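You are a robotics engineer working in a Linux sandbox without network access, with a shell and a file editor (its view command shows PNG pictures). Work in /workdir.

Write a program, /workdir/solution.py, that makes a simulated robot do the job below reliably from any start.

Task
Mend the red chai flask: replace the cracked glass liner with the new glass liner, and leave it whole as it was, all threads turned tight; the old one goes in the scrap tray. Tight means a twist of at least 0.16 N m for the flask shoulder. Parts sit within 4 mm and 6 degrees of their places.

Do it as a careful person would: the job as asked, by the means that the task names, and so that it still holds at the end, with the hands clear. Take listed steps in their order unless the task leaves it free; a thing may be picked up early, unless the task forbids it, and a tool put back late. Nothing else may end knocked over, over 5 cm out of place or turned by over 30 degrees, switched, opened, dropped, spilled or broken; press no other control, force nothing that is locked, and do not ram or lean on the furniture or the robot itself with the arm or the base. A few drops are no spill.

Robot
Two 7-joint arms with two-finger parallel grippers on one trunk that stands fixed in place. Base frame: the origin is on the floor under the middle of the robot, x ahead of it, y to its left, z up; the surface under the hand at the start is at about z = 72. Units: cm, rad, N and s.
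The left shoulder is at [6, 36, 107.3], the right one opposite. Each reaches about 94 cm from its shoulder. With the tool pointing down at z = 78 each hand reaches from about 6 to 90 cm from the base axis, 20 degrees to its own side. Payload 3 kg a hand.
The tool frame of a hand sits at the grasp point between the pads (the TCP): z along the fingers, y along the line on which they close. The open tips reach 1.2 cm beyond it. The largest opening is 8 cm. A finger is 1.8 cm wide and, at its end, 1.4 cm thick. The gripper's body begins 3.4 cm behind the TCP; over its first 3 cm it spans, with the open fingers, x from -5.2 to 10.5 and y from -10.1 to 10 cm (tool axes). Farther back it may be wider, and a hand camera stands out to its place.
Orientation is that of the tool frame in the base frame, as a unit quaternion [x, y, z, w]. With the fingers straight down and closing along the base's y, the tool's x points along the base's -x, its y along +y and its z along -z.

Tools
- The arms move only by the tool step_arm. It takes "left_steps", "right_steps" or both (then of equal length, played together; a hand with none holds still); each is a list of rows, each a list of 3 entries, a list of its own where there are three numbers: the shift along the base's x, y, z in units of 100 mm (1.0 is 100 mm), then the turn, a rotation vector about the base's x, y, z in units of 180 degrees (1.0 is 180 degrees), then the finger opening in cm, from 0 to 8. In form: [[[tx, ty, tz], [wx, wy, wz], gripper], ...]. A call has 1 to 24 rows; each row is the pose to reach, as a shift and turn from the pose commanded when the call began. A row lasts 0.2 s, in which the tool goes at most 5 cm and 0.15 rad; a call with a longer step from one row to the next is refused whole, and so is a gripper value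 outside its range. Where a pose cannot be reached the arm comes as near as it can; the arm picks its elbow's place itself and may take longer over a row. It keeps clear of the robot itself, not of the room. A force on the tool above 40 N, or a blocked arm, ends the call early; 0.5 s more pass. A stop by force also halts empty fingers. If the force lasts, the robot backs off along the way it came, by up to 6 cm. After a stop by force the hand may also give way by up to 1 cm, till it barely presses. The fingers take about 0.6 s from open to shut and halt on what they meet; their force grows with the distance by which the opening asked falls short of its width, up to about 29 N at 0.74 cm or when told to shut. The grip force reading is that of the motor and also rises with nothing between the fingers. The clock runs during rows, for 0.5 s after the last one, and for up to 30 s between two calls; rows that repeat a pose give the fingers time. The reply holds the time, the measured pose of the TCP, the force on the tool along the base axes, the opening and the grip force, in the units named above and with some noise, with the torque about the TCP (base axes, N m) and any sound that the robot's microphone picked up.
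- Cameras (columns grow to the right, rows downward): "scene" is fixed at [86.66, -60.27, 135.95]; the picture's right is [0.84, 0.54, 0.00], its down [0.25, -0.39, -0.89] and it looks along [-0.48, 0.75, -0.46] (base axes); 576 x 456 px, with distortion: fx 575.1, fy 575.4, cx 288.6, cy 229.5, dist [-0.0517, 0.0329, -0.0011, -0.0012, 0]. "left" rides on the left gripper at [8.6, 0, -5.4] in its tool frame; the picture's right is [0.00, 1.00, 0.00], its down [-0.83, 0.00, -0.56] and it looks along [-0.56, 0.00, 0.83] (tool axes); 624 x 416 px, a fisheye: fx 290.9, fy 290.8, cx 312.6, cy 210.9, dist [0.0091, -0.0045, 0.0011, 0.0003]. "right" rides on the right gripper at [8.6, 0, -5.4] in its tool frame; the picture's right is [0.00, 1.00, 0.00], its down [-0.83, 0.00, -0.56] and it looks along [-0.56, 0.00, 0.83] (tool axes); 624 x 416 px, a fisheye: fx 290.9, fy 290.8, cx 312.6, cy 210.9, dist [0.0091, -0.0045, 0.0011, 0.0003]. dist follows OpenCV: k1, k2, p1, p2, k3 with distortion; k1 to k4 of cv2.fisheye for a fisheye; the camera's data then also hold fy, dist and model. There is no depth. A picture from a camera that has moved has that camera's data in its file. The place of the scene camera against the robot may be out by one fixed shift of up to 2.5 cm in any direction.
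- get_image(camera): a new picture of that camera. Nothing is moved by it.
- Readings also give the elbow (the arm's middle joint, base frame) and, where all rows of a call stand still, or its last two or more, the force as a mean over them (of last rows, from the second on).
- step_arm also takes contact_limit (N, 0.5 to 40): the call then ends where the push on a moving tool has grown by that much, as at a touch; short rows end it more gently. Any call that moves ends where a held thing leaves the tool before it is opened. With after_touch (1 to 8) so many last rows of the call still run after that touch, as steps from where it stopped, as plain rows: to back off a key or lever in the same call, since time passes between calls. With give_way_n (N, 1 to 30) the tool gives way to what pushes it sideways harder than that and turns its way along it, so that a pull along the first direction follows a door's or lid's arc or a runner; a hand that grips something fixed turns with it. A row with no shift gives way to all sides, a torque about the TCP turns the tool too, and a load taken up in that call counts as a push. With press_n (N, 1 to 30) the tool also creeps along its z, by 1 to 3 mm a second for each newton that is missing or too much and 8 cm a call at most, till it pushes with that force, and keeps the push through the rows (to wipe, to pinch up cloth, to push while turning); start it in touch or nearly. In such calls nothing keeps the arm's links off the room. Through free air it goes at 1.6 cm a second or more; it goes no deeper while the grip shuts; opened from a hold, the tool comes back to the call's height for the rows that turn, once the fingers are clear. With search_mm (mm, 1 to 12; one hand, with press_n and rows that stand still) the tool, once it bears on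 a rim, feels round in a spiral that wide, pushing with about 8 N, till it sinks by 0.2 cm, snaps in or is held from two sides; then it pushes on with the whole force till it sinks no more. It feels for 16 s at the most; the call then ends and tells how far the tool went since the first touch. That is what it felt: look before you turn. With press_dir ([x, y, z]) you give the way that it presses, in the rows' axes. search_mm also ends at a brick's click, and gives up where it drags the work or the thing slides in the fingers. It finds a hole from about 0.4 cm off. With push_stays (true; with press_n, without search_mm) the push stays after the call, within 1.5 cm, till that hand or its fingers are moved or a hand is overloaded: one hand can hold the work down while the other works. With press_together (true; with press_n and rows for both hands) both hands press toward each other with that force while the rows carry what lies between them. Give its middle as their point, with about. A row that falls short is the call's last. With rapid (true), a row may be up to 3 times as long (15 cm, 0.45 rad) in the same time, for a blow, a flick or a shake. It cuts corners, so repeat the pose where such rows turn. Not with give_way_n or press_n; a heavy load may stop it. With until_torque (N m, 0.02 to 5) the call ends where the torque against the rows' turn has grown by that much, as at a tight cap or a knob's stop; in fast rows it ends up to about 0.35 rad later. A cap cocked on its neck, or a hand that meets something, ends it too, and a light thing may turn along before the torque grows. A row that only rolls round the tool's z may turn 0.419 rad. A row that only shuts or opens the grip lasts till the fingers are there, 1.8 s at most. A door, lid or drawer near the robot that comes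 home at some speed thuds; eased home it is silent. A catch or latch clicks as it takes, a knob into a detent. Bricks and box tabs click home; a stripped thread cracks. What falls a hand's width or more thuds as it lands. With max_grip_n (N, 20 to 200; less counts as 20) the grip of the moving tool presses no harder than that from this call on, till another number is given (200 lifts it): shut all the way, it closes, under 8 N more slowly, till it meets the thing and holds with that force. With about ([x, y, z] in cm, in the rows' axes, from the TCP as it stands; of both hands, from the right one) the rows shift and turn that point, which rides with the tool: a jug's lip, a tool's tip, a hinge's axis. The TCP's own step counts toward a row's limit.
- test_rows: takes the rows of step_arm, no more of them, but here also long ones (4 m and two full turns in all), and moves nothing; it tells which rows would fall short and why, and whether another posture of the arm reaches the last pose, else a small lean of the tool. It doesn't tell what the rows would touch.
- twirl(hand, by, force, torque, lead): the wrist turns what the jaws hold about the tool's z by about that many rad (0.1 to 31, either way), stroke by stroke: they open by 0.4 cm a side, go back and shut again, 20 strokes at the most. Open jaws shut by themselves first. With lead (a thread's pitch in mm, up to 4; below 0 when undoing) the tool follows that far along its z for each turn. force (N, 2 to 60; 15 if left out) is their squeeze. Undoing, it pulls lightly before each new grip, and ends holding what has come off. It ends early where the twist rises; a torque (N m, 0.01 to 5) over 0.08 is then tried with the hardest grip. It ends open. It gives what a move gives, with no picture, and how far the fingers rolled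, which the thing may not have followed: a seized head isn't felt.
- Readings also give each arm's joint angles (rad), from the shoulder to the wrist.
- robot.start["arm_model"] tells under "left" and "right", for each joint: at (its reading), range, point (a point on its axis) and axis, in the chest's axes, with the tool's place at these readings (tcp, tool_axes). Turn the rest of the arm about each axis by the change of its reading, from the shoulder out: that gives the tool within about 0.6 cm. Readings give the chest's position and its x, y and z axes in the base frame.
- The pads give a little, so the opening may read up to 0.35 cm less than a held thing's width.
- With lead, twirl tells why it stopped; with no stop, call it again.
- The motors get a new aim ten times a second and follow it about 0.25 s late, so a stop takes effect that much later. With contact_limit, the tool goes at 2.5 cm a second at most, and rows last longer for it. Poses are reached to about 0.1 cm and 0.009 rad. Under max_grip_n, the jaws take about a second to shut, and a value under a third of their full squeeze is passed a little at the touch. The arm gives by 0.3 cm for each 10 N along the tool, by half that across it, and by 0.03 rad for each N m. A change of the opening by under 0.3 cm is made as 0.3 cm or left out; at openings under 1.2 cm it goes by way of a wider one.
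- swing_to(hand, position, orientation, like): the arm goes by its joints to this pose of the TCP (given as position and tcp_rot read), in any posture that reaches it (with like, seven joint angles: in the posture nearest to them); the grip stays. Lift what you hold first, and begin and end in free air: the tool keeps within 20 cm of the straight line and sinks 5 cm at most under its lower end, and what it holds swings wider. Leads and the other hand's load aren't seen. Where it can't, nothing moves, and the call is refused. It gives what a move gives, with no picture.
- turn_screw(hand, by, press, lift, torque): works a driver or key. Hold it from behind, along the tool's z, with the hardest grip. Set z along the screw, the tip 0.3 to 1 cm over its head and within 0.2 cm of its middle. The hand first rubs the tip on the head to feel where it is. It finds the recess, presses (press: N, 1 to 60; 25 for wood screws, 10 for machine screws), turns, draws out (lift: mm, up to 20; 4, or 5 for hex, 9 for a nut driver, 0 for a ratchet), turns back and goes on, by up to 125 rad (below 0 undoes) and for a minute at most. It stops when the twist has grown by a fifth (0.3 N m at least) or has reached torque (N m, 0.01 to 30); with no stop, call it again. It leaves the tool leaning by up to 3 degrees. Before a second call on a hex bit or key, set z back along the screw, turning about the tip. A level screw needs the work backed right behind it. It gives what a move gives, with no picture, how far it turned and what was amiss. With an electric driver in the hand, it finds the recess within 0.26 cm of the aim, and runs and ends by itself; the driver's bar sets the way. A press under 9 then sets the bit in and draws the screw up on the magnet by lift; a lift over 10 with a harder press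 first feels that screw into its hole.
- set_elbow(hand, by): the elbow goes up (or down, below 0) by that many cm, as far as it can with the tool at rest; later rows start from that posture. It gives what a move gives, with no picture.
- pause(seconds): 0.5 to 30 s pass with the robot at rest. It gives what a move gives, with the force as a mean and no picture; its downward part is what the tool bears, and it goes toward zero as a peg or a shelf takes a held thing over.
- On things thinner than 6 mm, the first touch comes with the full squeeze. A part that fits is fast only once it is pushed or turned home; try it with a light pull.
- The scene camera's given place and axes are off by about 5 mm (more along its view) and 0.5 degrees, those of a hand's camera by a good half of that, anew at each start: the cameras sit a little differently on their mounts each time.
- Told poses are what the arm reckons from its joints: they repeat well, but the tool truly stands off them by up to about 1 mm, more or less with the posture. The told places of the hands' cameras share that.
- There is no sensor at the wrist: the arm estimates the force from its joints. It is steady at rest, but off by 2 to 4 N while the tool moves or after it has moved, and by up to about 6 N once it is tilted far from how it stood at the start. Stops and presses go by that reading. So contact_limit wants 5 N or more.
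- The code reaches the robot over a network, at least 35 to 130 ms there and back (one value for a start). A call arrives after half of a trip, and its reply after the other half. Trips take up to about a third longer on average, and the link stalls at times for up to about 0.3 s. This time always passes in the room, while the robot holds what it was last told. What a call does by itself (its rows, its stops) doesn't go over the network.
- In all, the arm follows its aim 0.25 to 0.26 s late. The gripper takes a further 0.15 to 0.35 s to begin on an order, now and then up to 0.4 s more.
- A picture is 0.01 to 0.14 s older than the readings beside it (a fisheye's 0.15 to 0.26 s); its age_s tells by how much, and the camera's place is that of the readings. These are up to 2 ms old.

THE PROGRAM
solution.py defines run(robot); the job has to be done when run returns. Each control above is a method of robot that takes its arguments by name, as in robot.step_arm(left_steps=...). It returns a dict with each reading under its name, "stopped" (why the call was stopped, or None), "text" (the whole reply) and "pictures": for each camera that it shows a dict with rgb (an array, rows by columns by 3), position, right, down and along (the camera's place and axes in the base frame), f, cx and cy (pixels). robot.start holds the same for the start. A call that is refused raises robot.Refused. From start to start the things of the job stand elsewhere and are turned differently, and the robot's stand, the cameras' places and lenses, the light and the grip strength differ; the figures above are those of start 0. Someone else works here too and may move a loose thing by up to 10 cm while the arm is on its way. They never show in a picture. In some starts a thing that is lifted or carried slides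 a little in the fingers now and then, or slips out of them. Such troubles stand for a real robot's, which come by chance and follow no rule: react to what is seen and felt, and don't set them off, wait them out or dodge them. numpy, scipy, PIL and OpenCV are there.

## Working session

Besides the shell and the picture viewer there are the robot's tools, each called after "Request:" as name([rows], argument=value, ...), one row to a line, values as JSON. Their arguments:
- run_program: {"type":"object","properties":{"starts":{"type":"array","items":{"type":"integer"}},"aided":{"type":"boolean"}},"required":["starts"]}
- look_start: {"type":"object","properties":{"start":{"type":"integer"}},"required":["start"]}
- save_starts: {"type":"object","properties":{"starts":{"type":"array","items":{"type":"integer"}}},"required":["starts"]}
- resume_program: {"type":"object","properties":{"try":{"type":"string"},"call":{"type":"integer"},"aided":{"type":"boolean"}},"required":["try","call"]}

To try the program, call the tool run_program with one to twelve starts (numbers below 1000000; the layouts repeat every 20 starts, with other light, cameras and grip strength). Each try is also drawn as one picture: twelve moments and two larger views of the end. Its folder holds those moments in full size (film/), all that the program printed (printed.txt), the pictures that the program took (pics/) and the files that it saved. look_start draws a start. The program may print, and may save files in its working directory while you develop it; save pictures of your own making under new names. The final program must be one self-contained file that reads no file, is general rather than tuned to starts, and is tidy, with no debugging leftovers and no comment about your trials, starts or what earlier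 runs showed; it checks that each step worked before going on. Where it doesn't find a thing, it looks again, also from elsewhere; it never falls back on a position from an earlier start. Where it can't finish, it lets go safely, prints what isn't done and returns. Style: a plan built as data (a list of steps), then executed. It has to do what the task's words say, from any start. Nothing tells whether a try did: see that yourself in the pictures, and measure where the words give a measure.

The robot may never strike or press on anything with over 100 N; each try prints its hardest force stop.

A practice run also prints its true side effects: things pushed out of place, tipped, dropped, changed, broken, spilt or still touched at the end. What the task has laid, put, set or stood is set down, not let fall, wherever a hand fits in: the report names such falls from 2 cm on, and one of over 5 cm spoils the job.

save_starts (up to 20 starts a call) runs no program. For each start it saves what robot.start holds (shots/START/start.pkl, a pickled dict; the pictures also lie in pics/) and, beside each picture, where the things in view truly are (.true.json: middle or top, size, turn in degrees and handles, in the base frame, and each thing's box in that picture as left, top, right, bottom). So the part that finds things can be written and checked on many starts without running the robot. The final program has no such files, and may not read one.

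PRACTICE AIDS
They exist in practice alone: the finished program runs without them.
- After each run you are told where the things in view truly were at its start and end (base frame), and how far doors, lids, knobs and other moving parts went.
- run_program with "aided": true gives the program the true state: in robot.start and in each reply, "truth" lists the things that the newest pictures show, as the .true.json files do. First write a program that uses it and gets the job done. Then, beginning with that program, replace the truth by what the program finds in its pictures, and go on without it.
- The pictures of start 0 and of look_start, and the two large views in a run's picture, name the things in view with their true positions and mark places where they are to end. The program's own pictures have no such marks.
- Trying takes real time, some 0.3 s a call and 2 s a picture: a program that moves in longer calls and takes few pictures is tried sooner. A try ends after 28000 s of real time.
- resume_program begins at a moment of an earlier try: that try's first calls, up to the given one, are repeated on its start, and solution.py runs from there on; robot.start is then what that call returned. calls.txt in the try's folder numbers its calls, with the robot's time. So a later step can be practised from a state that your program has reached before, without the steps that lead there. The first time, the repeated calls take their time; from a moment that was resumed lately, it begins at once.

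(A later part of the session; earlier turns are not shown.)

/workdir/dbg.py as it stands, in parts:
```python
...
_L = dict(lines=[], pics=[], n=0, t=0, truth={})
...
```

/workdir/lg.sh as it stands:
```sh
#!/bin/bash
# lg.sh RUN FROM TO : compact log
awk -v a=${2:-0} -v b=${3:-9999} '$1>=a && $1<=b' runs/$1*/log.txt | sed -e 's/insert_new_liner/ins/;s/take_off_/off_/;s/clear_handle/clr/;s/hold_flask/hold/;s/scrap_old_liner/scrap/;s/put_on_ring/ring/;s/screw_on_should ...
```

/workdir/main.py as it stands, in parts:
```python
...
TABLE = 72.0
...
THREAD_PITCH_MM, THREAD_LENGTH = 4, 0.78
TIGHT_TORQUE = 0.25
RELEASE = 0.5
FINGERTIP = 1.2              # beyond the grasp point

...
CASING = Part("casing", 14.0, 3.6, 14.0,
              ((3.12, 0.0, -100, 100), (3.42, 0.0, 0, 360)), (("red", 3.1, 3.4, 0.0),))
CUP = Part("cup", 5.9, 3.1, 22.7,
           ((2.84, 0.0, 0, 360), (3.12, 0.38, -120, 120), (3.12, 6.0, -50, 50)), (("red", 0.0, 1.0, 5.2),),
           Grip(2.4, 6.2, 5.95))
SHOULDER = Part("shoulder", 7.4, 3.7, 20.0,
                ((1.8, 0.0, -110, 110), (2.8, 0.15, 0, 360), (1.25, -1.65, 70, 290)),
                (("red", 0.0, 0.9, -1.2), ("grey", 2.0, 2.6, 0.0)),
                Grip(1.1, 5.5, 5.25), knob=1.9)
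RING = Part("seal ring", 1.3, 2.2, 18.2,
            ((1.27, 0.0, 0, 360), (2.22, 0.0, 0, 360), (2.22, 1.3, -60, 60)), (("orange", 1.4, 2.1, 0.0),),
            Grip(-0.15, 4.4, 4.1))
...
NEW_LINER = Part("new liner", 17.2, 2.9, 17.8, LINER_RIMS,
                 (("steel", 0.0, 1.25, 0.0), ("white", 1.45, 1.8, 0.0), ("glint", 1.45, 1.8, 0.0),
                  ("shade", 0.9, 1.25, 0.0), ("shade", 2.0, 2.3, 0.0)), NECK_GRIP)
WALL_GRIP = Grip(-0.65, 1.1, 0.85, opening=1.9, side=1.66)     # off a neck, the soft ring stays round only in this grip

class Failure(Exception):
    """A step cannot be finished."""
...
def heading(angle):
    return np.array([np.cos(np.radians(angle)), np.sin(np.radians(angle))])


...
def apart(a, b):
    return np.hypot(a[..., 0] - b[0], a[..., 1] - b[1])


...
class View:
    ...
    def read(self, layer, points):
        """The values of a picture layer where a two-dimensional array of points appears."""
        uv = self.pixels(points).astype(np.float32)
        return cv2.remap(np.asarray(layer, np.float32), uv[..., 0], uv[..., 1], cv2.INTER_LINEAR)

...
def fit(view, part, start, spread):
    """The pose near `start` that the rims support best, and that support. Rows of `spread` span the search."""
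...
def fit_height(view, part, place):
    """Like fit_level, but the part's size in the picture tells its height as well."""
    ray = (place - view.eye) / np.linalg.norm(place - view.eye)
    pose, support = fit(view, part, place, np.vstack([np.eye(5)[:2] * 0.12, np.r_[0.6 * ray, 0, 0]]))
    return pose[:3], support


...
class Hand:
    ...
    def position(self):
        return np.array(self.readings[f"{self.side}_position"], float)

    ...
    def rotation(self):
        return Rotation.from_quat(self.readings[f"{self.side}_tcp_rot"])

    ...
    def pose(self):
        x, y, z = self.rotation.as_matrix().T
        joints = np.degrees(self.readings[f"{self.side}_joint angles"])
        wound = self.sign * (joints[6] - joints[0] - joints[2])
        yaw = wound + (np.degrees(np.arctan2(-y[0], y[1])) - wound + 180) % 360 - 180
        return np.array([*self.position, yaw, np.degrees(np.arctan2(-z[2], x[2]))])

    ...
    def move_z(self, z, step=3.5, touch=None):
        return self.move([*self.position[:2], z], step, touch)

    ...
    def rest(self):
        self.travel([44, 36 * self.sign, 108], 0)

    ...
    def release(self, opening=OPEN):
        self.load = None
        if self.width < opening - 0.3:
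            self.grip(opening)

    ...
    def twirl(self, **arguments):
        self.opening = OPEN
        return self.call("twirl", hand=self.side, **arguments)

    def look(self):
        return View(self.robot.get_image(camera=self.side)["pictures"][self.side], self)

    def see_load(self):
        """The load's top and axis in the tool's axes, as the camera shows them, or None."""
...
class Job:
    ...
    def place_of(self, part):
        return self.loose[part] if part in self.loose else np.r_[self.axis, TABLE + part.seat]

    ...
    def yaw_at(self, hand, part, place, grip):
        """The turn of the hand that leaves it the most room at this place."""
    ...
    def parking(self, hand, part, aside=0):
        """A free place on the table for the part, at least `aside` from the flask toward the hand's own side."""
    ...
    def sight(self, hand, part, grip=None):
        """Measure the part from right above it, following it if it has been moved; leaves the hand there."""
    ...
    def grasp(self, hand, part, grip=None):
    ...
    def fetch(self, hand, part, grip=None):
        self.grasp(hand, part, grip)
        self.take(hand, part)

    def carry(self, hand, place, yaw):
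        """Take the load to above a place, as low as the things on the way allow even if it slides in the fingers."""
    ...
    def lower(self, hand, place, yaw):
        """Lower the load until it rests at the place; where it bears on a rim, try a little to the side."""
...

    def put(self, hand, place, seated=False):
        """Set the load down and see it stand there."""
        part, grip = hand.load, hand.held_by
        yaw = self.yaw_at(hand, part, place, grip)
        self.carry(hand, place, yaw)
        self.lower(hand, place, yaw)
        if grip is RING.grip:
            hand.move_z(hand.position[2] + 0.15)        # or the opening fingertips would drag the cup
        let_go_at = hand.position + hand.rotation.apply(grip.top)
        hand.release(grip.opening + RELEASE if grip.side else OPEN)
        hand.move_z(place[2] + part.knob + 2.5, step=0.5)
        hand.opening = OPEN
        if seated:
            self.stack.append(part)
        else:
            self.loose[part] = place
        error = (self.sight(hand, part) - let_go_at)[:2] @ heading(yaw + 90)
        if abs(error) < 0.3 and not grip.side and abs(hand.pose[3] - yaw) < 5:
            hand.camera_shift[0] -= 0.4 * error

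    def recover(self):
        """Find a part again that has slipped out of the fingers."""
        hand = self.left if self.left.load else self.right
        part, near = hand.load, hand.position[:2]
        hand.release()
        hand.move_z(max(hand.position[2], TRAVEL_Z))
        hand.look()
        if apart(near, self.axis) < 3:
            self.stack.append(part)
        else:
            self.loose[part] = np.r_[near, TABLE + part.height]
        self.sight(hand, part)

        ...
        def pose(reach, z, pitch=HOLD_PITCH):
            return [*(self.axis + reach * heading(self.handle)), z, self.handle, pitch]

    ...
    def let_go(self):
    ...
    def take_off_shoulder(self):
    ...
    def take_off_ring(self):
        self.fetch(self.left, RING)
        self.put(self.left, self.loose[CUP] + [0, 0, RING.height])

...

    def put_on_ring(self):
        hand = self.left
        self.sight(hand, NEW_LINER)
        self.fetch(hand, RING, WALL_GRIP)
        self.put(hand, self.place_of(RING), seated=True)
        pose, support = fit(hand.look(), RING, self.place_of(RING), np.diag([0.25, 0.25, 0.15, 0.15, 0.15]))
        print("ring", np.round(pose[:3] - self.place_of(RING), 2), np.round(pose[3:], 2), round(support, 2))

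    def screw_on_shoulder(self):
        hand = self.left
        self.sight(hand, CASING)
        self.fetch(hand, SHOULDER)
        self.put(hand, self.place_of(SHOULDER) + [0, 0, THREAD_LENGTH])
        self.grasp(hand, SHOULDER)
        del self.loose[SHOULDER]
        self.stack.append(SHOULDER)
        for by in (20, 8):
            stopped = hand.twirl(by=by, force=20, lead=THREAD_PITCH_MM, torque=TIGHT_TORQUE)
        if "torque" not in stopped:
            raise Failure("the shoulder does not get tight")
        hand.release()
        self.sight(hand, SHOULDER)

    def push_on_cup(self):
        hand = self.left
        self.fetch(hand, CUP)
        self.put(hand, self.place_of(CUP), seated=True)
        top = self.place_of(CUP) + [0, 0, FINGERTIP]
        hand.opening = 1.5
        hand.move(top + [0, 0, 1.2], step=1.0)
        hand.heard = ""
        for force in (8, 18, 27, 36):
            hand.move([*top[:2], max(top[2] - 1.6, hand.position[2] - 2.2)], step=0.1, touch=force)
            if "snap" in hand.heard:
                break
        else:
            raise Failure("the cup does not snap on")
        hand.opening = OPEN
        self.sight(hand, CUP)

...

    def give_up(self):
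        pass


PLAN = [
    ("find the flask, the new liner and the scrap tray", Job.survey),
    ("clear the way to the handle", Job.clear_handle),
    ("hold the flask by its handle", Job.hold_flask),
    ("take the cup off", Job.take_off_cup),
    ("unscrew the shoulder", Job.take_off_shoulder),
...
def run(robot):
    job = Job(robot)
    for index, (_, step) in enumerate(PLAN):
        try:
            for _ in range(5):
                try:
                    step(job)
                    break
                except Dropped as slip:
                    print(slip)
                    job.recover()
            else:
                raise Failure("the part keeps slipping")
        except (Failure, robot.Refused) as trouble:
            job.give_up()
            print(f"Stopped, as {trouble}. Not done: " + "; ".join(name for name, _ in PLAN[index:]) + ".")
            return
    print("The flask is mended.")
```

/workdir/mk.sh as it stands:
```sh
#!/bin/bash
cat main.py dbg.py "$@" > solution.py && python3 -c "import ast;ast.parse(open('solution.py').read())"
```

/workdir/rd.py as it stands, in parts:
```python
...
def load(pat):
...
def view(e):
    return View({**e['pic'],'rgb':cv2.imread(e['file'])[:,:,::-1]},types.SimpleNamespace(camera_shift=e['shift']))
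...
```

View /workdir/tmp/a.png

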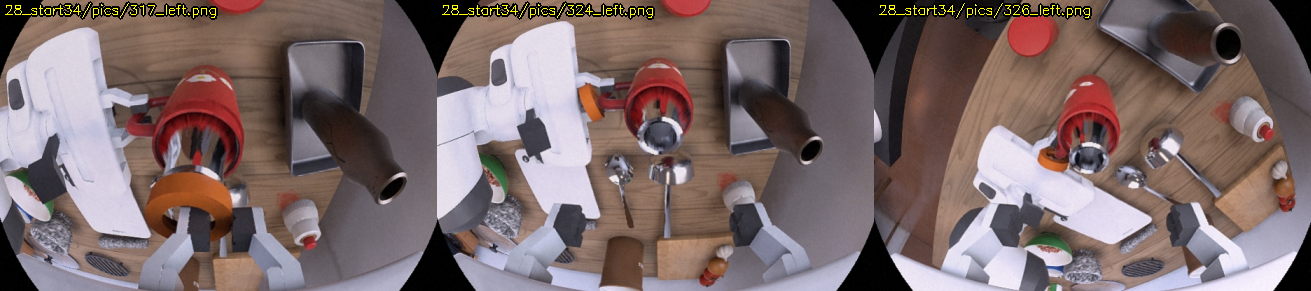

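```bash
cd /workdir && python3 - <<'E'
s=open('main.py').read()
def sub(a,b,new):
    global s
    i=s.index(a);j=s.index(b,i)
    s=s[:i]+new+s[j:]
s=s.replace('RELEASE = 0.5\n','')
s=s.replace("opening=1.9, side=1.66","opening=2.0, side=1.66")
sub('    def put(','    def recover(','''    def put(self, hand, place, seated=False):
        """Set the load down and see it stand there."""
        part, grip = hand.load, hand.held_by
        yaw = self.yaw_at(hand, part, place, grip)
        self.carry(hand, place, yaw)
        for _ in range(4):
            self.lower(hand, place, yaw)
            if grip is RING.grip:
                hand.move_z(hand.position[2] + 0.15)        # or the opening fingertips would drag the cup
            let_go_at = hand.position + hand.rotation.apply(grip.top)
            hand.grip(grip.opening)
            hand.move_z(place[2] + part.knob + 2.5, step=0.5)
            if grip is WALL_GRIP:
                hand.grip(grip.squeeze)                     # feel whether the ring clings to the inner finger
            if not hand.gripping:
                break
        else:
            raise Failure(f"the {part.name} clings to the fingers")
        hand.release()
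        if seated:
            self.stack.append(part)
        else:
            self.loose[part] = place
        error = (self.sight(hand, part) - let_go_at)[:2] @ heading(yaw + 90)
        if abs(error) < 0.3 and grip is not WALL_GRIP and abs(hand.pose[3] - yaw) < 5:
            hand.camera_shift[0] -= 0.4 * error

''')
open('main.py','w').write(s)
E
cat > tmp/x1.py <<'E'
_RESUME=('/workdir/runs/020_start34', 170, 'own')
def exp(job):
    for k in range(4):
        job.put_on_ring()
        t=[x for x in _L['now'] if x['name'] in('seal ring','new glass liner')]
        print([(x['centre'],x['tilt']) for x in t])
        job.take_off_ring()
    job.put_on_ring();job.screw_on_shoulder();job.push_on_cup();job.let_go()
PLAN[:]=[('exp',exp)]
E
./mk.sh tmp/x1.py
```

```text
(no output)
```

Request:
resume_program(try="020_start34", call=170, aided=true)

```text
start 34: the program ran to its end; ended at 924 s after 287 calls; force stops 0; side effects: none; picture: runs/029_start34/film.png
truly, at the start (base frame, cm): new glass liner middle [59.2, -19.6, 80.6], turned -51.0 degrees; flask shoulder middle [54.5, 3.0, 88.3], turned -90.0 degrees; red flask cup middle [54.5, 3.0, 91.8], turned -90.0 degrees; scrap top [56.5, 19.2, 72.4], turned -80.0 degrees; scrap tray middle [56.5, 19.2, 73.7], turned -80.0 degrees; flask casing middle [54.5, 1.0, 79.0], turned -90.0 degrees
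truly, at the end (base frame, cm): flask shoulder middle [54.5, 2.8, 88.3], turned -95.0 degrees; red flask cup middle [54.5, 2.8, 91.8], turned -92.0 degrees; cracked glass liner middle [56.2, 19.0, 81.0], turned -90.0 degrees; scrap top [56.5, 19.2, 72.4], turned -80.0 degrees; flask casing middle [54.5, 0.8, 79.0], turned -92.0 degrees; ladle middle [81.0, 5.0, 76.4], turned 180.0 degrees; kitchen scale tare button middle [68.9, -26.0, 73.9], slid to -0.0 (shut 0.0, open 0.2); serving spoon middle [81.0, -5.0, 73.1], turned 180.0 degrees; kitchen scale middle [77.5, -20.5, 72.9], turned -90.0 degrees; scrap tray middle [56.5, 19.2, 73.7], turned -80.0 degrees
truly, parts that move: kitchen scale tare button slides from 0 (shut) to 2 (open) mm: -0 at the start, -0 to -0 on the way, -0 at the end; left table drawer slides from 0 (shut) to 320 (open) mm: 0 at the start, 0 to 0 on the way, 0 at the end
ring [-0.01 -0.02  0.29] [-0.01 -0.01] 0.83
[([54.5, 2.9, 81.2], 0), ([54.5, 2.9, 89.6], 0)]
ring [-0.13 -0.    0.33] [-0.01  0.01] 0.84
[([54.5, 2.9, 81.2], 0), ([54.5, 3.0, 89.6], 0)]
ring [-0.11 -0.03  0.27] [-0.01 -0.02] 0.82
[([54.5, 2.9, 81.2], 0), ([54.5, 2.9, 89.6], 0)]
ring [-0.09 -0.01  0.26] [-0.01 -0.03] 0.8
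[([54.4, 2.9, 81.2], 0), ([54.4, 2.9, 89.6], 0)]
ring [-0.1   0.03  0.27] [-0.02  0.01] 0.84
The flask is mended.
```

```bash
cd /workdir && ./lg.sh 029 385 460 170 | grep -v -E "sight|L9 *$|grasp"; grep -c "put/lower" runs/029*/log.txt; grep INHAND runs/029*/log.txt; cat > t15.py <<'E'
from rd import *
import main,types
e0,e1=[e for e in load('022_start41') if e['n'] in (229,232)]
h=Hand(None,{},'left');h.load=CUP;h.held_by=CUP.grip
out=[]
for e in (e0,e1):
    h.readings.update(left_position=e['pos'],left_tcp_rot=e['rot']);h.look=lambda e=e:view(e)
    out.append(h.see_load());print(np.round(out[-1],2))
print(out[1]-out[0])
E
python3 t15.py
```

```text
386 724.0 T seal ring [54.5, 2.9, 91.5] -> [54.4, 2.8, 89.6] yaw -84.0 tilt 0
386 724.0 locate seal ring [54.27 2.80 90.20] err [-0.13 0.00 0.00] sup 0.70
389 725.7 locate casing [54.41 2.90 86.00] err [-0.02 0.00 0.00] sup 0.47
393 734.1 locate shoulder [80.66 21.39 79.40] err [0.16 -0.11 -0.00] sup 0.98
401 750.1 screw/put/carry l [80.67 21.39 99.25] w 5.49 19.2 F [1 2 -2] 
402 755.3 screw/put/carry l [54.46 2.84 99.35] w 5.49 18.7 F [2 1 -2] 
403 755.3 T flask stopper [80.5, 21.5, 79.6] -> [54.7, 2.8, 100.7] yaw -94.0 tilt 0
403 755.3 T flask shoulder [80.5, 21.5, 75.7] -> [54.7, 2.9, 96.7] yaw -94.0 tilt 0
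404 756.8 screw/put/lower l [54.40 2.94 99.33] w 5.49 18.7 F [2 1 -2] 
407 767.3 screw/put/lower l [54.36 2.87 91.82] w 5.46 19.3 F [0 0 -0] L7 STOP r16 touch
408 768.7 screw/put l [54.36 2.87 91.81] w 7.97 0.0 F [1 0 -0] 
409 771.7 screw/put l [54.38 2.89 97.16] w 7.97 0.0 F [1 2 -3] 
411 772.9 T flask stopper [54.7, 2.8, 100.7] -> [54.4, 2.8, 93.1] yaw -93.0 tilt 0
411 772.9 T flask shoulder [54.7, 2.9, 96.7] -> [54.5, 2.9, 89.1] yaw -93.0 tilt 0
411 772.9 locate shoulder [54.42 2.89 92.78] err [-0.08 -0.01 -0.02] sup 0.76
412 772.9 locate shoulder [54.45 2.88 92.78] err [-0.05 -0.02 -0.02] sup 0.82
419 833.5 screw l twirl [54.45 2.96 90.92] w 6.97 0.2 F [1 0 -2] {'by': 20, 'force': 20, 'lead': 4, 'torque': 0.25} STOP the twist at the wrist rose to the torque asked f
420 846.2 screw l twirl [54.52 2.91 90.96] w 6.97 0.1 F [0 1 -2] {'by': 8, 'force': 20, 'lead': 4, 'torque': 0.25} STOP the twist at the wrist rose to the torque asked fo
421 847.5 screw l [54.52 2.91 90.96] w 7.97 0.0 F [0 1 -2] 
424 853.3 T flask stopper [54.4, 2.8, 93.1] -> [54.5, 2.8, 92.3] yaw -95.0 tilt 0
424 853.3 T flask shoulder [54.5, 2.9, 89.1] -> [54.5, 2.8, 88.3] yaw -95.0 tilt 0
424 853.3 locate shoulder [54.49 2.77 92.00] err [-0.01 -0.03 0.00] sup 0.75
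427 856.8 locate cup [41.67 6.38 77.90] err [0.07 -0.02 -0.00] sup 0.89
435 873.3 cup/put/carry l [41.60 6.36 99.00] w 6.2 19.7 F [2 2 -3] 
436 874.5 cup/put/carry l [41.70 6.39 101.52] w 6.2 19.7 F [1 1 -2] 
437 876.7 cup/put/carry l [54.54 2.80 101.42] w 6.2 19.4 F [0 2 -3] 
438 876.7 T red flask cup [41.6, 6.5, 74.9] -> [54.5, 2.8, 100.9] yaw -92.0 tilt 0
439 878.4 cup/put/lower l [54.42 2.74 101.46] w 6.2 19.0 F [1 2 -4] 
442 890.5 cup/put/lower l [54.58 2.78 92.43] w 6.2 19.2 F [1 0 -1] L7 STOP r18 touch
443 891.8 cup/put l [54.58 2.77 92.42] w 8.0 0.0 F [1 0 -1] 
444 894.6 cup/put l [54.46 2.76 97.21] w 8.0 0.0 F [-0 2 -3] 
446 895.8 T red flask cup [54.5, 2.8, 100.9] -> [54.6, 2.8, 91.9] yaw -92.0 tilt 0
446 895.8 locate cup [54.57 2.80 94.70] err [-0.03 0.00 -0.10] sup 0.85
447 898.0 cup l [54.55 2.79 97.11] w 1.46 0.0 F [2 2 -0] 
448 902.1 cup l [54.58 2.73 96.01] w 1.46 0.0 F [1 2 1] L8 STOP r18 touch
449 905.2 cup l [54.61 2.70 96.00] w 1.46 0.1 F [2 0 1] L18 STOP r13 touch
450 909.5 cup l [54.68 2.75 95.91] w 1.46 0.2 F [-1 0 2] L27 STOP r18 touch
452 911.4 locate cup [54.53 2.75 94.70] err [0.03 -0.05 0.00] sup 0.82
453 914.7 let_go l [43.98 36.04 108.07] w 7.97 0.1 F [1 1 -2] 
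454 916.1 let_go r [54.36 -3.93 79.26] w 4.03 0.1 F [-0 1 1] 
455 917.6 let_go r [54.29 -8.91 79.28] w 4.03 0.2 F [1 2 1] 
456 923.1 let_go r [54.30 -8.90 102.67] w 4.03 0.0 F [2 -0 1] 
457 924.5 let_go r [54.25 -8.95 103.09] w 4.03 0.1 F [1 -2 1] 
457 924.5 real time 707 cpu 16
39
[[-0.01 -0.   -2.48]
 [-0.01 -0.01 -1.  ]]
[[-0.17  0.01  0.42]
 [-0.11  0.   -0.99]]
[[-0.15661869  0.01590586  2.89549362]
 [-0.0990155   0.01274921  0.00577638]]
```

```bash
cd /workdir && python3 - <<'E'
s=open('main.py').read()
def sub(a,b,new):
    global s
    i=s.index(a);j=s.index(b,i)
    s=s[:i]+new+s[j:]
sub('    def put_on_ring(','    def push_on_cup(','''    def put_on_ring(self):
        hand = self.left
        for _ in range(3):
            self.sight(hand, NEW_LINER)
            neck = self.place_of(RING)
            self.fetch(hand, RING, WALL_GRIP)
            self.put(hand, neck, seated=True)
            pose, support = fit(hand.look(), RING, self.place_of(RING), np.diag([0.25, 0.25, 0.15, 0.15, 0.15]))
            if support > 0.5 and np.hypot(*pose[3:]) < 0.1 and apart(pose, neck) < 0.6:
                return
            self.take_off_ring()
        raise Failure("the seal ring does not sit flat on the neck")

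    def screw_on_shoulder(self):
        hand = self.left
        for _ in range(3):
            self.sight(hand, CASING)
            self.fetch(hand, SHOULDER)
            self.put(hand, self.place_of(SHOULDER) + [0, 0, THREAD_LENGTH])
            before = fit_height(hand.look(), SHOULDER, self.loose[SHOULDER])[0]
            self.grasp(hand, SHOULDER)
            del self.loose[SHOULDER]
            self.stack.append(SHOULDER)
            stops = [hand.twirl(by=by, force=20, lead=THREAD_PITCH_MM, torque=TIGHT_TORQUE) for by in (20, 8)]
            hand.release()
            place = self.sight(hand, SHOULDER)
            sunk = before[2] - fit_height(hand.look(), SHOULDER, place)[0][2]
            print("sunk", round(sunk, 2), round(before[2], 2))
            if "torque" in stops[-1] and sunk > THREAD_LENGTH / 2:
                return
            self.take_off_shoulder()
        raise Failure("the shoulder does not screw down tight")

''')
sub('    def give_up(','PLAN = [','''    def give_up(self, troubles):
        """Set down whatever is held and take the hands away, as far as that can be done."""
        for hand in (self.left, self.right):
            with suppress(*troubles):
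                if hand.load:
                    self.put(hand, self.parking(hand, hand.load))
            with suppress(*troubles):
                if hand.load:
                    hand.move_z(TABLE + FINGERTIP, step=0.3, touch=8)
            with suppress(*troubles):
                if hand.pose[4] < 45:
                    self.let_go()
                hand.release()
                hand.rest()


''')
s=s.replace("            job.give_up()\n","            job.give_up((Failure, robot.Refused))\n")
open('main.py','w').write(s)
E
./mk.sh
```

```text
(no output)
```

Request:
run_program(starts=[47,48,49,50,51,52,53,54,55,56,57,58], aided=true)

```text
start 47: the program ran to its end; ended at 530 s after 249 calls; force stops 0; side effects: none; picture: runs/030_start47/film.png
truly, at the start (base frame, cm): new glass liner middle [59.8, -22.0, 80.6], turned -155.0 degrees; flask shoulder middle [59.5, 3.0, 88.3], turned -90.0 degrees; red flask cup middle [59.5, 3.0, 91.8], turned -90.0 degrees; scrap top [65.0, 17.6, 72.4], turned -96.0 degrees
truly, at the end (base frame, cm): new glass liner middle [59.5, 3.0, 81.2], turned -156.0 degrees; seal ring middle [48.9, 19.9, 78.6], turned -52.0 degrees; flask stopper middle [49.0, 9.5, 79.6], turned -135.0 degrees; flask shoulder middle [49.0, 9.5, 75.7], turned -135.0 degrees; red flask cup middle [49.0, 20.1, 74.9], turned -90.0 degrees; cracked glass liner middle [65.7, 17.3, 81.0], turned -90.0 degrees; scrap tray middle [65.0, 17.6, 73.7], turned -96.0 degrees
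truly, parts that move: kitchen scale tare button slides from 0 (shut) to 2 (open) mm: -0 at the start, -0 to -0 on the way, -0 at the end
Stopped, as the seal ring is not in sight. Not done: put the seal ring back; screw the shoulder on tight; push the cup on; let go of the flask; take the hands away.

start 48: the program ran to its end; ended at 518 s after 242 calls; force stops 0; side effects: none; picture: runs/030_start48/film.png
truly, at the start (base frame, cm): new glass liner middle [47.1, -8.9, 80.6], turned -67.0 degrees; flask shoulder middle [54.5, 8.0, 88.3], turned -90.0 degrees; red flask cup middle [54.5, 8.0, 91.8], turned -90.0 degrees; scrap top [49.9, 23.5, 72.4], turned -105.0 degrees; kitchen scale tare button middle [68.9, -21.0, 73.9], slid to -0.0 (shut 0.0, open 0.2); scrap tray middle [49.9, 23.5, 73.7], turned -105.0 degrees; kitchen scale middle [77.5, -15.5, 72.9], turned -90.0 degrees; flask casing middle [54.5, 6.0, 79.0], turned -90.0 degrees; groundnut bowl middle [72.5, -35.0, 75.4], turned 180.0 degrees; serving spoon middle [81.0, 0.0, 73.1], turned 180.0 degrees; ladle middle [81.0, 10.0, 76.4], turned 180.0 degrees
truly, at the end (base frame, cm): new glass liner middle [54.5, 8.0, 81.2], turned -71.0 degrees; seal ring middle [71.6, 23.1, 78.6], turned -164.0 degrees; flask stopper middle [40.0, 8.1, 79.6], turned -120.0 degrees; flask shoulder middle [40.0, 8.1, 75.7], turned -120.0 degrees; red flask cup middle [71.7, 23.2, 74.9], turned -178.0 degrees; cracked glass liner middle [49.8, 23.4, 81.0], turned -89.0 degrees; scrap top [49.9, 23.5, 72.4], turned -105.0 degrees; scrap tray middle [49.9, 23.5, 73.7], turned -105.0 degrees; flask casing middle [54.5, 6.0, 79.0], turned -89.0 degrees; groundnut bowl middle [72.5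, -35.0, 75.4], turned 180.0 degrees; milk jug middle [71.5, -51.5, 77.0], turned -80.0 degrees; kitchen scale tare button middle [68.9, -21.0, 73.9], slid to -0.0 (shut 0.0, open 0.2)
truly, parts that move: kitchen scale tare button slides from 0 (shut) to 2 (open) mm: -0 at the start, -0 to -0 on the way, -0 at the end
Stopped, as the seal ring is not in sight. Not done: put the seal ring back; screw the shoulder on tight; push the cup on; let go of the flask; take the hands away.

start 49: the program ran to its end; ended at 569 s after 288 calls; force stops 0; side effects: none; picture: runs/030_start49/film.png
truly, at the start (base frame, cm): new glass liner middle [58.2, -10.8, 80.6], turned -161.0 degrees; flask shoulder middle [59.5, 3.0, 88.3], turned -90.0 degrees; red flask cup middle [59.5, 3.0, 91.8], turned -90.0 degrees; scrap top [53.9, 20.4, 72.4], turned -86.0 degrees; flask casing middle [59.5, 1.0, 79.0], turned -90.0 degrees; kitchen scale tare button middle [73.9, -26.0, 73.9], slid to -0.0 (shut 0.0, open 0.2); scrap tray middle [53.9, 20.4, 73.7], turned -86.0 degrees; kitchen scale middle [82.5, -20.5, 72.9], turned -90.0 degrees; groundnut bowl middle [77.5, -40.0, 75.4], turned 180.0 degrees; serving spoon middle [86.0, -5.0, 73.1], turned 180.0 degrees; ladle middle [86.0, 5.0, 76.4], turned 180.0 degrees
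truly, at the end (base frame, cm): new glass liner middle [59.7, 3.1, 81.2], turned 125.0 degrees; seal ring middle [74.7, 17.1, 78.6], turned 170.0 degrees; flask stopper middle [47.6, 4.9, 79.6], turned -91.0 degrees; flask shoulder middle [47.6, 5.0, 75.7], turned -91.0 degrees; red flask cup middle [74.6, 17.2, 74.9], turned 166.0 degrees; cracked glass liner middle [54.2, 20.3, 81.0], turned -89.0 degrees; scrap top [53.9, 20.4, 72.4], turned -86.0 degrees; scrap tray middle [53.9, 20.4, 73.7], turned -86.0 degrees
truly, parts that move: kitchen scale tare button slides from 0 (shut) to 2 (open) mm: -0 at the start, -0 to -0 on the way, -0 at the end
the cup slipped out of the fingers
the cracked liner slipped out of the fingers
Stopped, as the seal ring is not in sight. Not done: put the seal ring back; screw the shoulder on tight; push the cup on; let go of the flask; take the hands away.

start 50: the program ran to its end; ended at 544 s after 260 calls; force stops 0; side effects: none; picture: runs/030_start50/film.png
truly, at the start (base frame, cm): new glass liner middle [36.7, -15.9, 80.6], turned 157.0 degrees; flask shoulder middle [44.5, 3.0, 88.3], turned -90.0 degrees; red flask cup middle [44.5, 3.0, 91.8], turned -90.0 degrees; scrap top [41.0, 16.9, 72.4], turned -72.0 degrees; kitchen scale tare button middle [58.9, -26.0, 73.9], slid to -0.0 (shut 0.0, open 0.2); groundnut bowl middle [62.5, -40.0, 75.4], turned 180.0 degrees; kitchen scale middle [67.5, -20.5, 72.9], turned -90.0 degrees; mortar middle [77.5, -42.5, 76.5], turned 180.0 degrees; scrap tray middle [41.0, 16.9, 73.7], turned -72.0 degrees; pestle middle [82.5, -22.0, 73.9], turned -85.0 degrees; flask casing middle [44.5, 1.0, 79.0], turned -90.0 degrees; milk jug middle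 [61.5, -56.5, 77.0], turned -80.0 degrees; ladle middle [71.0, 5.0, 76.4], turned 180.0 degrees; serving spoon middle [71.0, -5.0, 73.1], turned 180.0 degrees
truly, at the end (base frame, cm): new glass liner middle [44.4, 3.0, 81.2], turned 156.0 degrees; seal ring middle [73.1, 15.5, 78.6], turned -173.0 degrees; flask stopper middle [59.5, 17.1, 79.6], turned -178.0 degrees; flask shoulder middle [59.4, 17.1, 75.7], turned -178.0 degrees; red flask cup middle [73.1, 15.6, 74.9], turned -179.0 degrees; cracked glass liner middle [41.5, 17.0, 81.0], turned -89.0 degrees; scrap top [41.0, 16.9, 72.4], turned -72.0 degrees; groundnut bowl middle [62.5, -40.0, 75.4], turned 180.0 degrees; kitchen scale tare button middle [58.9, -26.0, 73.9], slid to -0.0 (shut 0.0, open 0.2); scrap tray middle [41.0, 16.9, 73.7], turned -72.0 degrees; milk jug middle [61.5, -56.5, 77.0], turned -80.0 degrees; kitchen scale middle [67.5, -20.5, 72.9], turned -90.0 degrees
truly, parts that move: kitchen scale tare button slides from 0 (shut) to 2 (open) mm: -0 at the start, -0 to -0 on the way, -0 at the end
the cup slipped out of the fingers
Stopped, as the seal ring is not in sight. Not done: put the seal ring back; screw the shoulder on tight; push the cup on; let go of the flask; take the hands away.

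start 51: the program ran to its end; ended at 520 s after 243 calls; force stops 0; side effects: none; picture: runs/030_start51/film.png
truly, at the start (base frame, cm): new glass liner middle [41.1, -21.7, 80.6], turned 116.0 degrees; flask shoulder middle [49.5, 3.0, 88.3], turned -90.0 degrees; red flask cup middle [49.5, 3.0, 91.8], turned -90.0 degrees; scrap top [47.5, 16.0, 72.4], turned -90.0 degrees; flask casing middle [49.5, 1.0, 79.0], turned -90.0 degrees; scrap tray middle [47.5, 16.0, 73.7], turned -90.0 degrees; kitchen scale tare button middle [63.9, -26.0, 73.9], slid to -0.0 (shut 0.0, open 0.2); groundnut bowl middle [67.5, -40.0, 75.4], turned 180.0 degrees; kitchen scale middle [72.5, -20.5, 72.9], turned -90.0 degrees; ladle middle [76.0, 5.0, 76.4], turned 180.0 degrees; mortar middle [82.5, -42.5, 76.5], turned 180.0 degrees
truly, at the end (base frame, cm): new glass liner middle [49.4, 3.1, 81.2], turned 115.0 degrees; seal ring middle [68.8, 17.0, 78.6], turned 152.0 degrees; flask stopper middle [79.1, 20.1, 79.6], turned -107.0 degrees; flask shoulder middle [79.1, 20.1, 75.7], turned -107.0 degrees; red flask cup middle [68.7, 17.1, 74.9], turned 179.0 degrees; cracked glass liner middle [48.1, 15.8, 81.0], turned -91.0 degrees; scrap top [47.5, 16.0, 72.4], turned -90.0 degrees; scrap tray middle [47.5, 16.0, 73.7], turned -90.0 degrees; groundnut bowl middle [67.5, -40.0, 75.4], turned 180.0 degrees; kitchen scale tare button middle [63.9, -26.0, 73.9], slid to -0.0 (shut 0.0, open 0.2); milk jug middle [66.5, -56.5, 77.0], turned -80.0 degrees
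truly, parts that move: kitchen scale tare button slides from 0 (shut) to 2 (open) mm: -0 at the start, -0 to -0 on the way, -0 at the end
Stopped, as the seal ring is not in sight. Not done: put the seal ring back; screw the shoulder on tight; push the cup on; let go of the flask; take the hands away.

start 52: the program ran to its end; ended at 525 s after 242 calls; force stops 0; side effects: none; picture: runs/030_start52/film.png
truly, at the start (base frame, cm): new glass liner middle [43.4, -11.1, 80.6], turned -52.0 degrees; flask shoulder middle [54.5, 8.0, 88.3], turned -90.0 degrees; red flask cup middle [54.5, 8.0, 91.8], turned -90.0 degrees; scrap top [54.1, 23.5, 72.4], turned -81.0 degrees; flask casing middle [54.5, 6.0, 79.0], turned -90.0 degrees; kitchen scale tare button middle [68.9, -21.0, 73.9], slid to -0.0 (shut 0.0, open 0.2); scrap tray middle [54.1, 23.5, 73.7], turned -81.0 degrees; kitchen scale middle [77.5, -15.5, 72.9], turned -90.0 degrees; serving spoon middle [81.0, 0.0, 73.1], turned 180.0 degrees
truly, at the end (base frame, cm): new glass liner middle [54.4, 7.9, 81.2], turned -52.0 degrees; seal ring middle [76.3, 21.9, 78.6], turned 174.0 degrees; flask stopper middle [41.4, 12.5, 79.6], turned -89.0 degrees; flask shoulder middle [41.5, 12.4, 75.7], turned -89.0 degrees; red flask cup middle [76.2, 21.6, 74.9], turned 165.0 degrees; cracked glass liner middle [54.2, 23.5, 81.0], turned -88.0 degrees; scrap top [54.1, 23.5, 72.4], turned -81.0 degrees; scrap tray middle [54.1, 23.5, 73.7], turned -81.0 degrees; flask casing middle [54.4, 5.9, 79.0], turned -90.0 degrees; groundnut bowl middle [72.5, -35.0, 75.4], turned 180.0 degrees; milk jug middle [71.5, -51.5, 77.0], turned -80.0 degrees; kitchen scale tare button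 middle [68.9, -21.0, 73.9], slid to -0.0 (shut 0.0, open 0.2)
truly, parts that move: kitchen scale tare button slides from 0 (shut) to 2 (open) mm: -0 at the start, -0 to -0 on the way, -0 at the end
Stopped, as the seal ring is not in sight. Not done: put the seal ring back; screw the shoulder on tight; push the cup on; let go of the flask; take the hands away.

start 53: the program ran to its end; ended at 528 s after 242 calls; force stops 0; side effects: none; picture: runs/030_start53/film.png
truly, at the start (base frame, cm): new glass liner middle [39.1, -7.3, 80.6], turned 124.0 degrees; flask shoulder middle [49.5, 3.0, 88.3], turned -90.0 degrees; red flask cup middle [49.5, 3.0, 91.8], turned -90.0 degrees; scrap top [44.3, 18.0, 72.4], turned -86.0 degrees; kitchen scale tare button middle [63.9, -26.0, 73.9], slid to -0.0 (shut 0.0, open 0.2); kitchen scale middle [72.5, -20.5, 72.9], turned -90.0 degrees; flask casing middle [49.5, 1.0, 79.0], turned -90.0 degrees; scrap tray middle [44.3, 18.0, 73.7], turned -86.0 degrees; serving spoon middle [76.0, -5.0, 73.1], turned 180.0 degrees; groundnut bowl middle [67.5, -40.0, 75.4], turned 180.0 degrees; ladle middle [76.0, 5.0, 76.4], turned 180.0 degrees
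truly, at the end (base frame, cm): new glass liner middle [49.5, 2.9, 81.2], turned 108.0 degrees; seal ring middle [79.1, 15.7, 78.6], turned 179.0 degrees; flask stopper middle [65.6, 17.0, 79.6], turned 165.0 degrees; flask shoulder middle [65.6, 17.0, 75.7], turned 165.0 degrees; red flask cup middle [79.1, 15.6, 74.9], turned -179.0 degrees; cracked glass liner middle [44.6, 17.7, 81.0], turned -89.0 degrees; scrap top [44.3, 18.0, 72.4], turned -86.0 degrees; scrap tray middle [44.3, 18.0, 73.7], turned -86.0 degrees; groundnut bowl middle [67.5, -40.0, 75.4], turned 180.0 degrees; kitchen scale tare button middle [63.9, -26.0, 73.9], slid to -0.0 (shut 0.0, open 0.2); milk jug middle [66.5, -56.5, 77.0], turned -80.0 degrees
truly, parts that move: kitchen scale tare button slides from 0 (shut) to 2 (open) mm: -0 at the start, -0 to -0 on the way, -0 at the end
Stopped, as the seal ring is not in sight. Not done: put the seal ring back; screw the shoulder on tight; push the cup on; let go of the flask; take the hands away.

start 54: the program ran to its end; ended at 306 s after 139 calls; force stops 0; side effects: none; picture: runs/030_start54/film.png
truly, at the start (base frame, cm): new glass liner middle [59.2, -19.6, 80.6], turned -51.0 degrees; flask shoulder middle [54.5, 3.0, 88.3], turned -90.0 degrees; red flask cup middle [54.5, 3.0, 91.8], turned -90.0 degrees; scrap top [56.5, 19.2, 72.4], turned -80.0 degrees; scrap tray middle [56.5, 19.2, 73.7], turned -80.0 degrees; flask casing middle [54.5, 1.0, 79.0], turned -90.0 degrees; ladle middle [81.0, 5.0, 76.4], turned 180.0 degrees; kitchen scale tare button middle [68.9, -26.0, 73.9], slid to -0.0 (shut 0.0, open 0.2)
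truly, at the end (base frame, cm): new glass liner middle [54.7, -44.5, 80.6], turned -51.0 degrees; flask stopper middle [54.6, 3.0, 93.1], turned -27.0 degrees; flask shoulder middle [54.6, 3.0, 89.1], turned -37.0 degrees; red flask cup middle [41.4, 6.5, 74.9], turned -90.0 degrees; scrap top [56.5, 19.2, 72.4], turned -80.0 degrees; scrap tray middle [56.5, 19.2, 73.7], turned -80.0 degrees; kitchen scale tare button middle [68.9, -26.0, 73.9], slid to -0.0 (shut 0.0, open 0.2); groundnut bowl middle [72.5, -40.0, 75.4], turned 180.0 degrees
truly, parts that move: kitchen scale tare button slides from 0 (shut) to 2 (open) mm: -0 at the start, -0 to -0 on the way, -0 at the end
the shoulder slipped out of the fingers
Stopped, as the shoulder cannot be gripped. Not done: unscrew the shoulder; take the seal ring off; put the cracked liner in the scrap tray; let go of the handle; put the new liner in; hold the flask again; put the seal ring back; screw the shoulder on tight; push the cup on; let go of the flask; take the hands away.

start 55: the program ran to its end; ended at 478 s after 226 calls; force stops 0; side effects: none; picture: runs/030_start55/film.png
truly, at the start (base frame, cm): new glass liner middle [42.3, 9.3, 80.6], turned 93.0 degrees; flask shoulder middle [54.5, 13.0, 88.3], turned -90.0 degrees; red flask cup middle [54.5, 13.0, 91.8], turned -90.0 degrees; scrap top [49.4, 27.7, 72.4], turned -76.0 degrees; flask casing middle [54.5, 11.0, 79.0], turned -90.0 degrees; scrap tray middle [49.4, 27.7, 73.7], turned -76.0 degrees; kitchen scale tare button middle [68.9, -16.0, 73.9], slid to -0.0 (shut 0.0, open 0.2)
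truly, at the end (base frame, cm): new glass liner middle [54.4, 13.0, 81.2], turned 92.0 degrees; seal ring middle [71.8, 27.7, 78.6], turned 148.0 degrees; flask stopper middle [80.6, 30.4, 79.6], turned -106.0 degrees; flask shoulder middle [80.6, 30.4, 75.7], turned -106.0 degrees; red flask cup middle [71.6, 27.5, 74.9], turned 179.0 degrees; cracked glass liner middle [50.0, 27.8, 81.0], turned -89.0 degrees; scrap top [49.4, 27.7, 72.4], turned -76.0 degrees; scrap tray middle [49.4, 27.7, 73.7], turned -76.0 degrees; flask casing middle [54.6, 11.0, 79.0], turned -88.0 degrees; milk jug middle [71.5, -46.5, 77.0], turned -80.0 degrees; groundnut bowl middle [72.5, -30.0, 75.4], turned 180.0 degrees
truly, parts that move: kitchen scale tare button slides from 0 (shut) to 2 (open) mm: -0 at the start, -0 to -0 on the way, -0 at the end
Stopped, as the seal ring is not in sight. Not done: put the seal ring back; screw the shoulder on tight; push the cup on; let go of the flask; take the hands away.

start 56: the program ran to its end; ended at 524 s after 243 calls; force stops 0; side effects: none; picture: runs/030_start56/film.png
truly, at the start (base frame, cm): new glass liner middle [44.0, -21.8, 80.6], turned -77.0 degrees; flask shoulder middle [44.5, 3.0, 88.3], turned -90.0 degrees; red flask cup middle [44.5, 3.0, 91.8], turned -90.0 degrees; scrap top [46.6, 18.8, 72.4], turned -95.0 degrees; scrap tray middle [46.6, 18.8, 73.7], turned -95.0 degrees; flask casing middle [44.5, 1.0, 79.0], turned -90.0 degrees; kitchen scale middle [67.5, -20.5, 72.9], turned -90.0 degrees; kitchen scale tare button middle [58.9, -26.0, 73.9], slid to -0.0 (shut 0.0, open 0.2); serving spoon middle [71.0, -5.0, 73.1], turned 180.0 degrees; ladle middle [71.0, 5.0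, 76.4], turned 180.0 degrees; pestle middle [82.5, -22.0, 73.9], turned -85.0 degrees; groundnut bowl middle [62.5, -40.0, 75.4], turned 180.0 degrees
truly, at the end (base frame, cm): new glass liner middle [44.4, 3.0, 81.2], turned -76.0 degrees; seal ring middle [73.3, 15.8, 78.6], turned 177.0 degrees; flask stopper middle [32.4, 7.8, 79.6], turned -104.0 degrees; flask shoulder middle [32.5, 7.9, 75.7], turned -104.0 degrees; red flask cup middle [73.1, 15.6, 74.9], turned -180.0 degrees; cracked glass liner middle [46.9, 18.6, 81.0], turned -90.0 degrees; scrap top [46.6, 18.8, 72.4], turned -95.0 degrees; groundnut bowl middle [62.5, -40.0, 75.4], turned 180.0 degrees; kitchen scale tare button middle [58.9, -26.0, 73.9], slid to -0.0 (shut 0.0, open 0.2); scrap tray middle [46.6, 18.8, 73.7], turned -95.0 degrees; milk jug middle [61.5, -56.5, 77.0], turned -80.0 degrees; kitchen scale middle [67.5, -20.5, 72.9], turned -90.0 degrees
truly, parts that move: kitchen scale tare button slides from 0 (shut) to 2 (open) mm: -0 at the start, -0 to -0 on the way, -0 at the end
Stopped, as the seal ring is not in sight. Not done: put the seal ring back; screw the shoulder on tight; push the cup on; let go of the flask; take the hands away.

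start 57: the program ran to its end; ended at 527 s after 242 calls; force stops 0; side effects: none; picture: runs/030_start57/film.png
truly, at the start (base frame, cm): new glass liner middle [36.3, -7.6, 80.6], turned 82.0 degrees; flask shoulder middle [44.5, 13.0, 88.3], turned -90.0 degrees; red flask cup middle [44.5, 13.0, 91.8], turned -90.0 degrees; scrap top [49.5, 31.6, 72.4], turned -88.0 degrees; serving spoon middle [71.0, 5.0, 73.1], turned 180.0 degrees; kitchen scale middle [67.5, -10.5, 72.9], turned -90.0 degrees; ladle middle [71.0, 15.0, 76.4], turned 180.0 degrees; kitchen scale tare button middle [58.9, -16.0, 73.9], slid to -0.0 (shut 0.0, open 0.2); flask casing middle [44.5, 11.0, 79.0], turned -90.0 degrees
truly, at the end (base frame, cm): new glass liner middle [44.4, 12.9, 81.2], turned 79.0 degrees; seal ring middle [74.5, 24.6, 78.6], turned 177.0 degrees; flask stopper middle [34.1, 21.5, 79.6], turned -120.0 degrees; flask shoulder middle [34.0, 21.5, 75.7], turned -120.0 degrees; red flask cup middle [74.6, 24.4, 74.9], turned -180.0 degrees; cracked glass liner middle [49.6, 31.6, 81.0], turned -89.0 degrees; scrap top [49.5, 31.6, 72.4], turned -88.0 degrees; scrap tray middle [49.5, 31.6, 73.7], turned -88.0 degrees; milk jug middle [61.5, -46.5, 77.0], turned -80.0 degrees; flask casing middle [44.4, 11.0, 79.0], turned -89.0 degrees; groundnut bowl middle [62.5, -30.0, 75.4], turned 180.0 degrees; kitchen scale tare button middle [58.9, -16.0, 73.9], slid to -0.0 (shut 0.0, open 0.2); ladle middle [71.0, 15.0, 76.4], turned 180.0 degrees
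truly, parts that move: kitchen scale tare button slides from 0 (shut) to 2 (open) mm: -0 at the start, -0 to -0 on the way, -0 at the end
Stopped, as the seal ring is not in sight. Not done: put the seal ring back; screw the shoulder on tight; push the cup on; let go of the flask; take the hands away.

start 58: the program ran to its end; ended at 517 s after 242 calls; force stops 0; side effects: none; picture: runs/030_start58/film.png
truly, at the start (base frame, cm): new glass liner middle [54.2, -11.8, 80.6], turned 155.0 degrees; flask shoulder middle [54.5, 3.0, 88.3], turned -90.0 degrees; red flask cup middle [54.5, 3.0, 91.8], turned -90.0 degrees; scrap top [55.9, 18.5, 72.4], turned -99.0 degrees; kitchen scale tare button middle [68.9, -26.0, 73.9], slid to -0.0 (shut 0.0, open 0.2); flask casing middle [54.5, 1.0, 79.0], turned -90.0 degrees; scrap tray middle [55.9, 18.5, 73.7], turned -99.0 degrees; kitchen scale middle [77.5, -20.5, 72.9], turned -90.0 degrees; groundnut bowl middle [72.5, -40.0, 75.4], turned 180.0 degrees
truly, at the end (base frame, cm): new glass liner middle [54.4, 2.8, 81.2], turned 95.0 degrees; seal ring middle [79.0, 16.9, 78.6], turned 178.0 degrees; flask stopper middle [41.4, 6.6, 79.6], turned -91.0 degrees; flask shoulder middle [41.5, 6.6, 75.7], turned -91.0 degrees; red flask cup middle [79.1, 17.0, 74.9], turned 178.0 degrees; cracked glass liner middle [55.9, 18.5, 81.0], turned -89.0 degrees; scrap top [55.9, 18.5, 72.4], turned -99.0 degrees; scrap tray middle [55.9, 18.5, 73.7], turned -99.0 degrees; kitchen scale tare button middle [68.9, -26.0, 73.9], slid to -0.0 (shut 0.0, open 0.2); groundnut bowl middle [72.5, -40.0, 75.4], turned 180.0 degrees
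truly, parts that move: kitchen scale tare button slides from 0 (shut) to 2 (open) mm: -0 at the start, -0 to -0 on the way, -0 at the end
Stopped, as the seal ring is not in sight. Not done: put the seal ring back; screw the shoulder on tight; push the cup on; let go of the flask; take the hands away.
```

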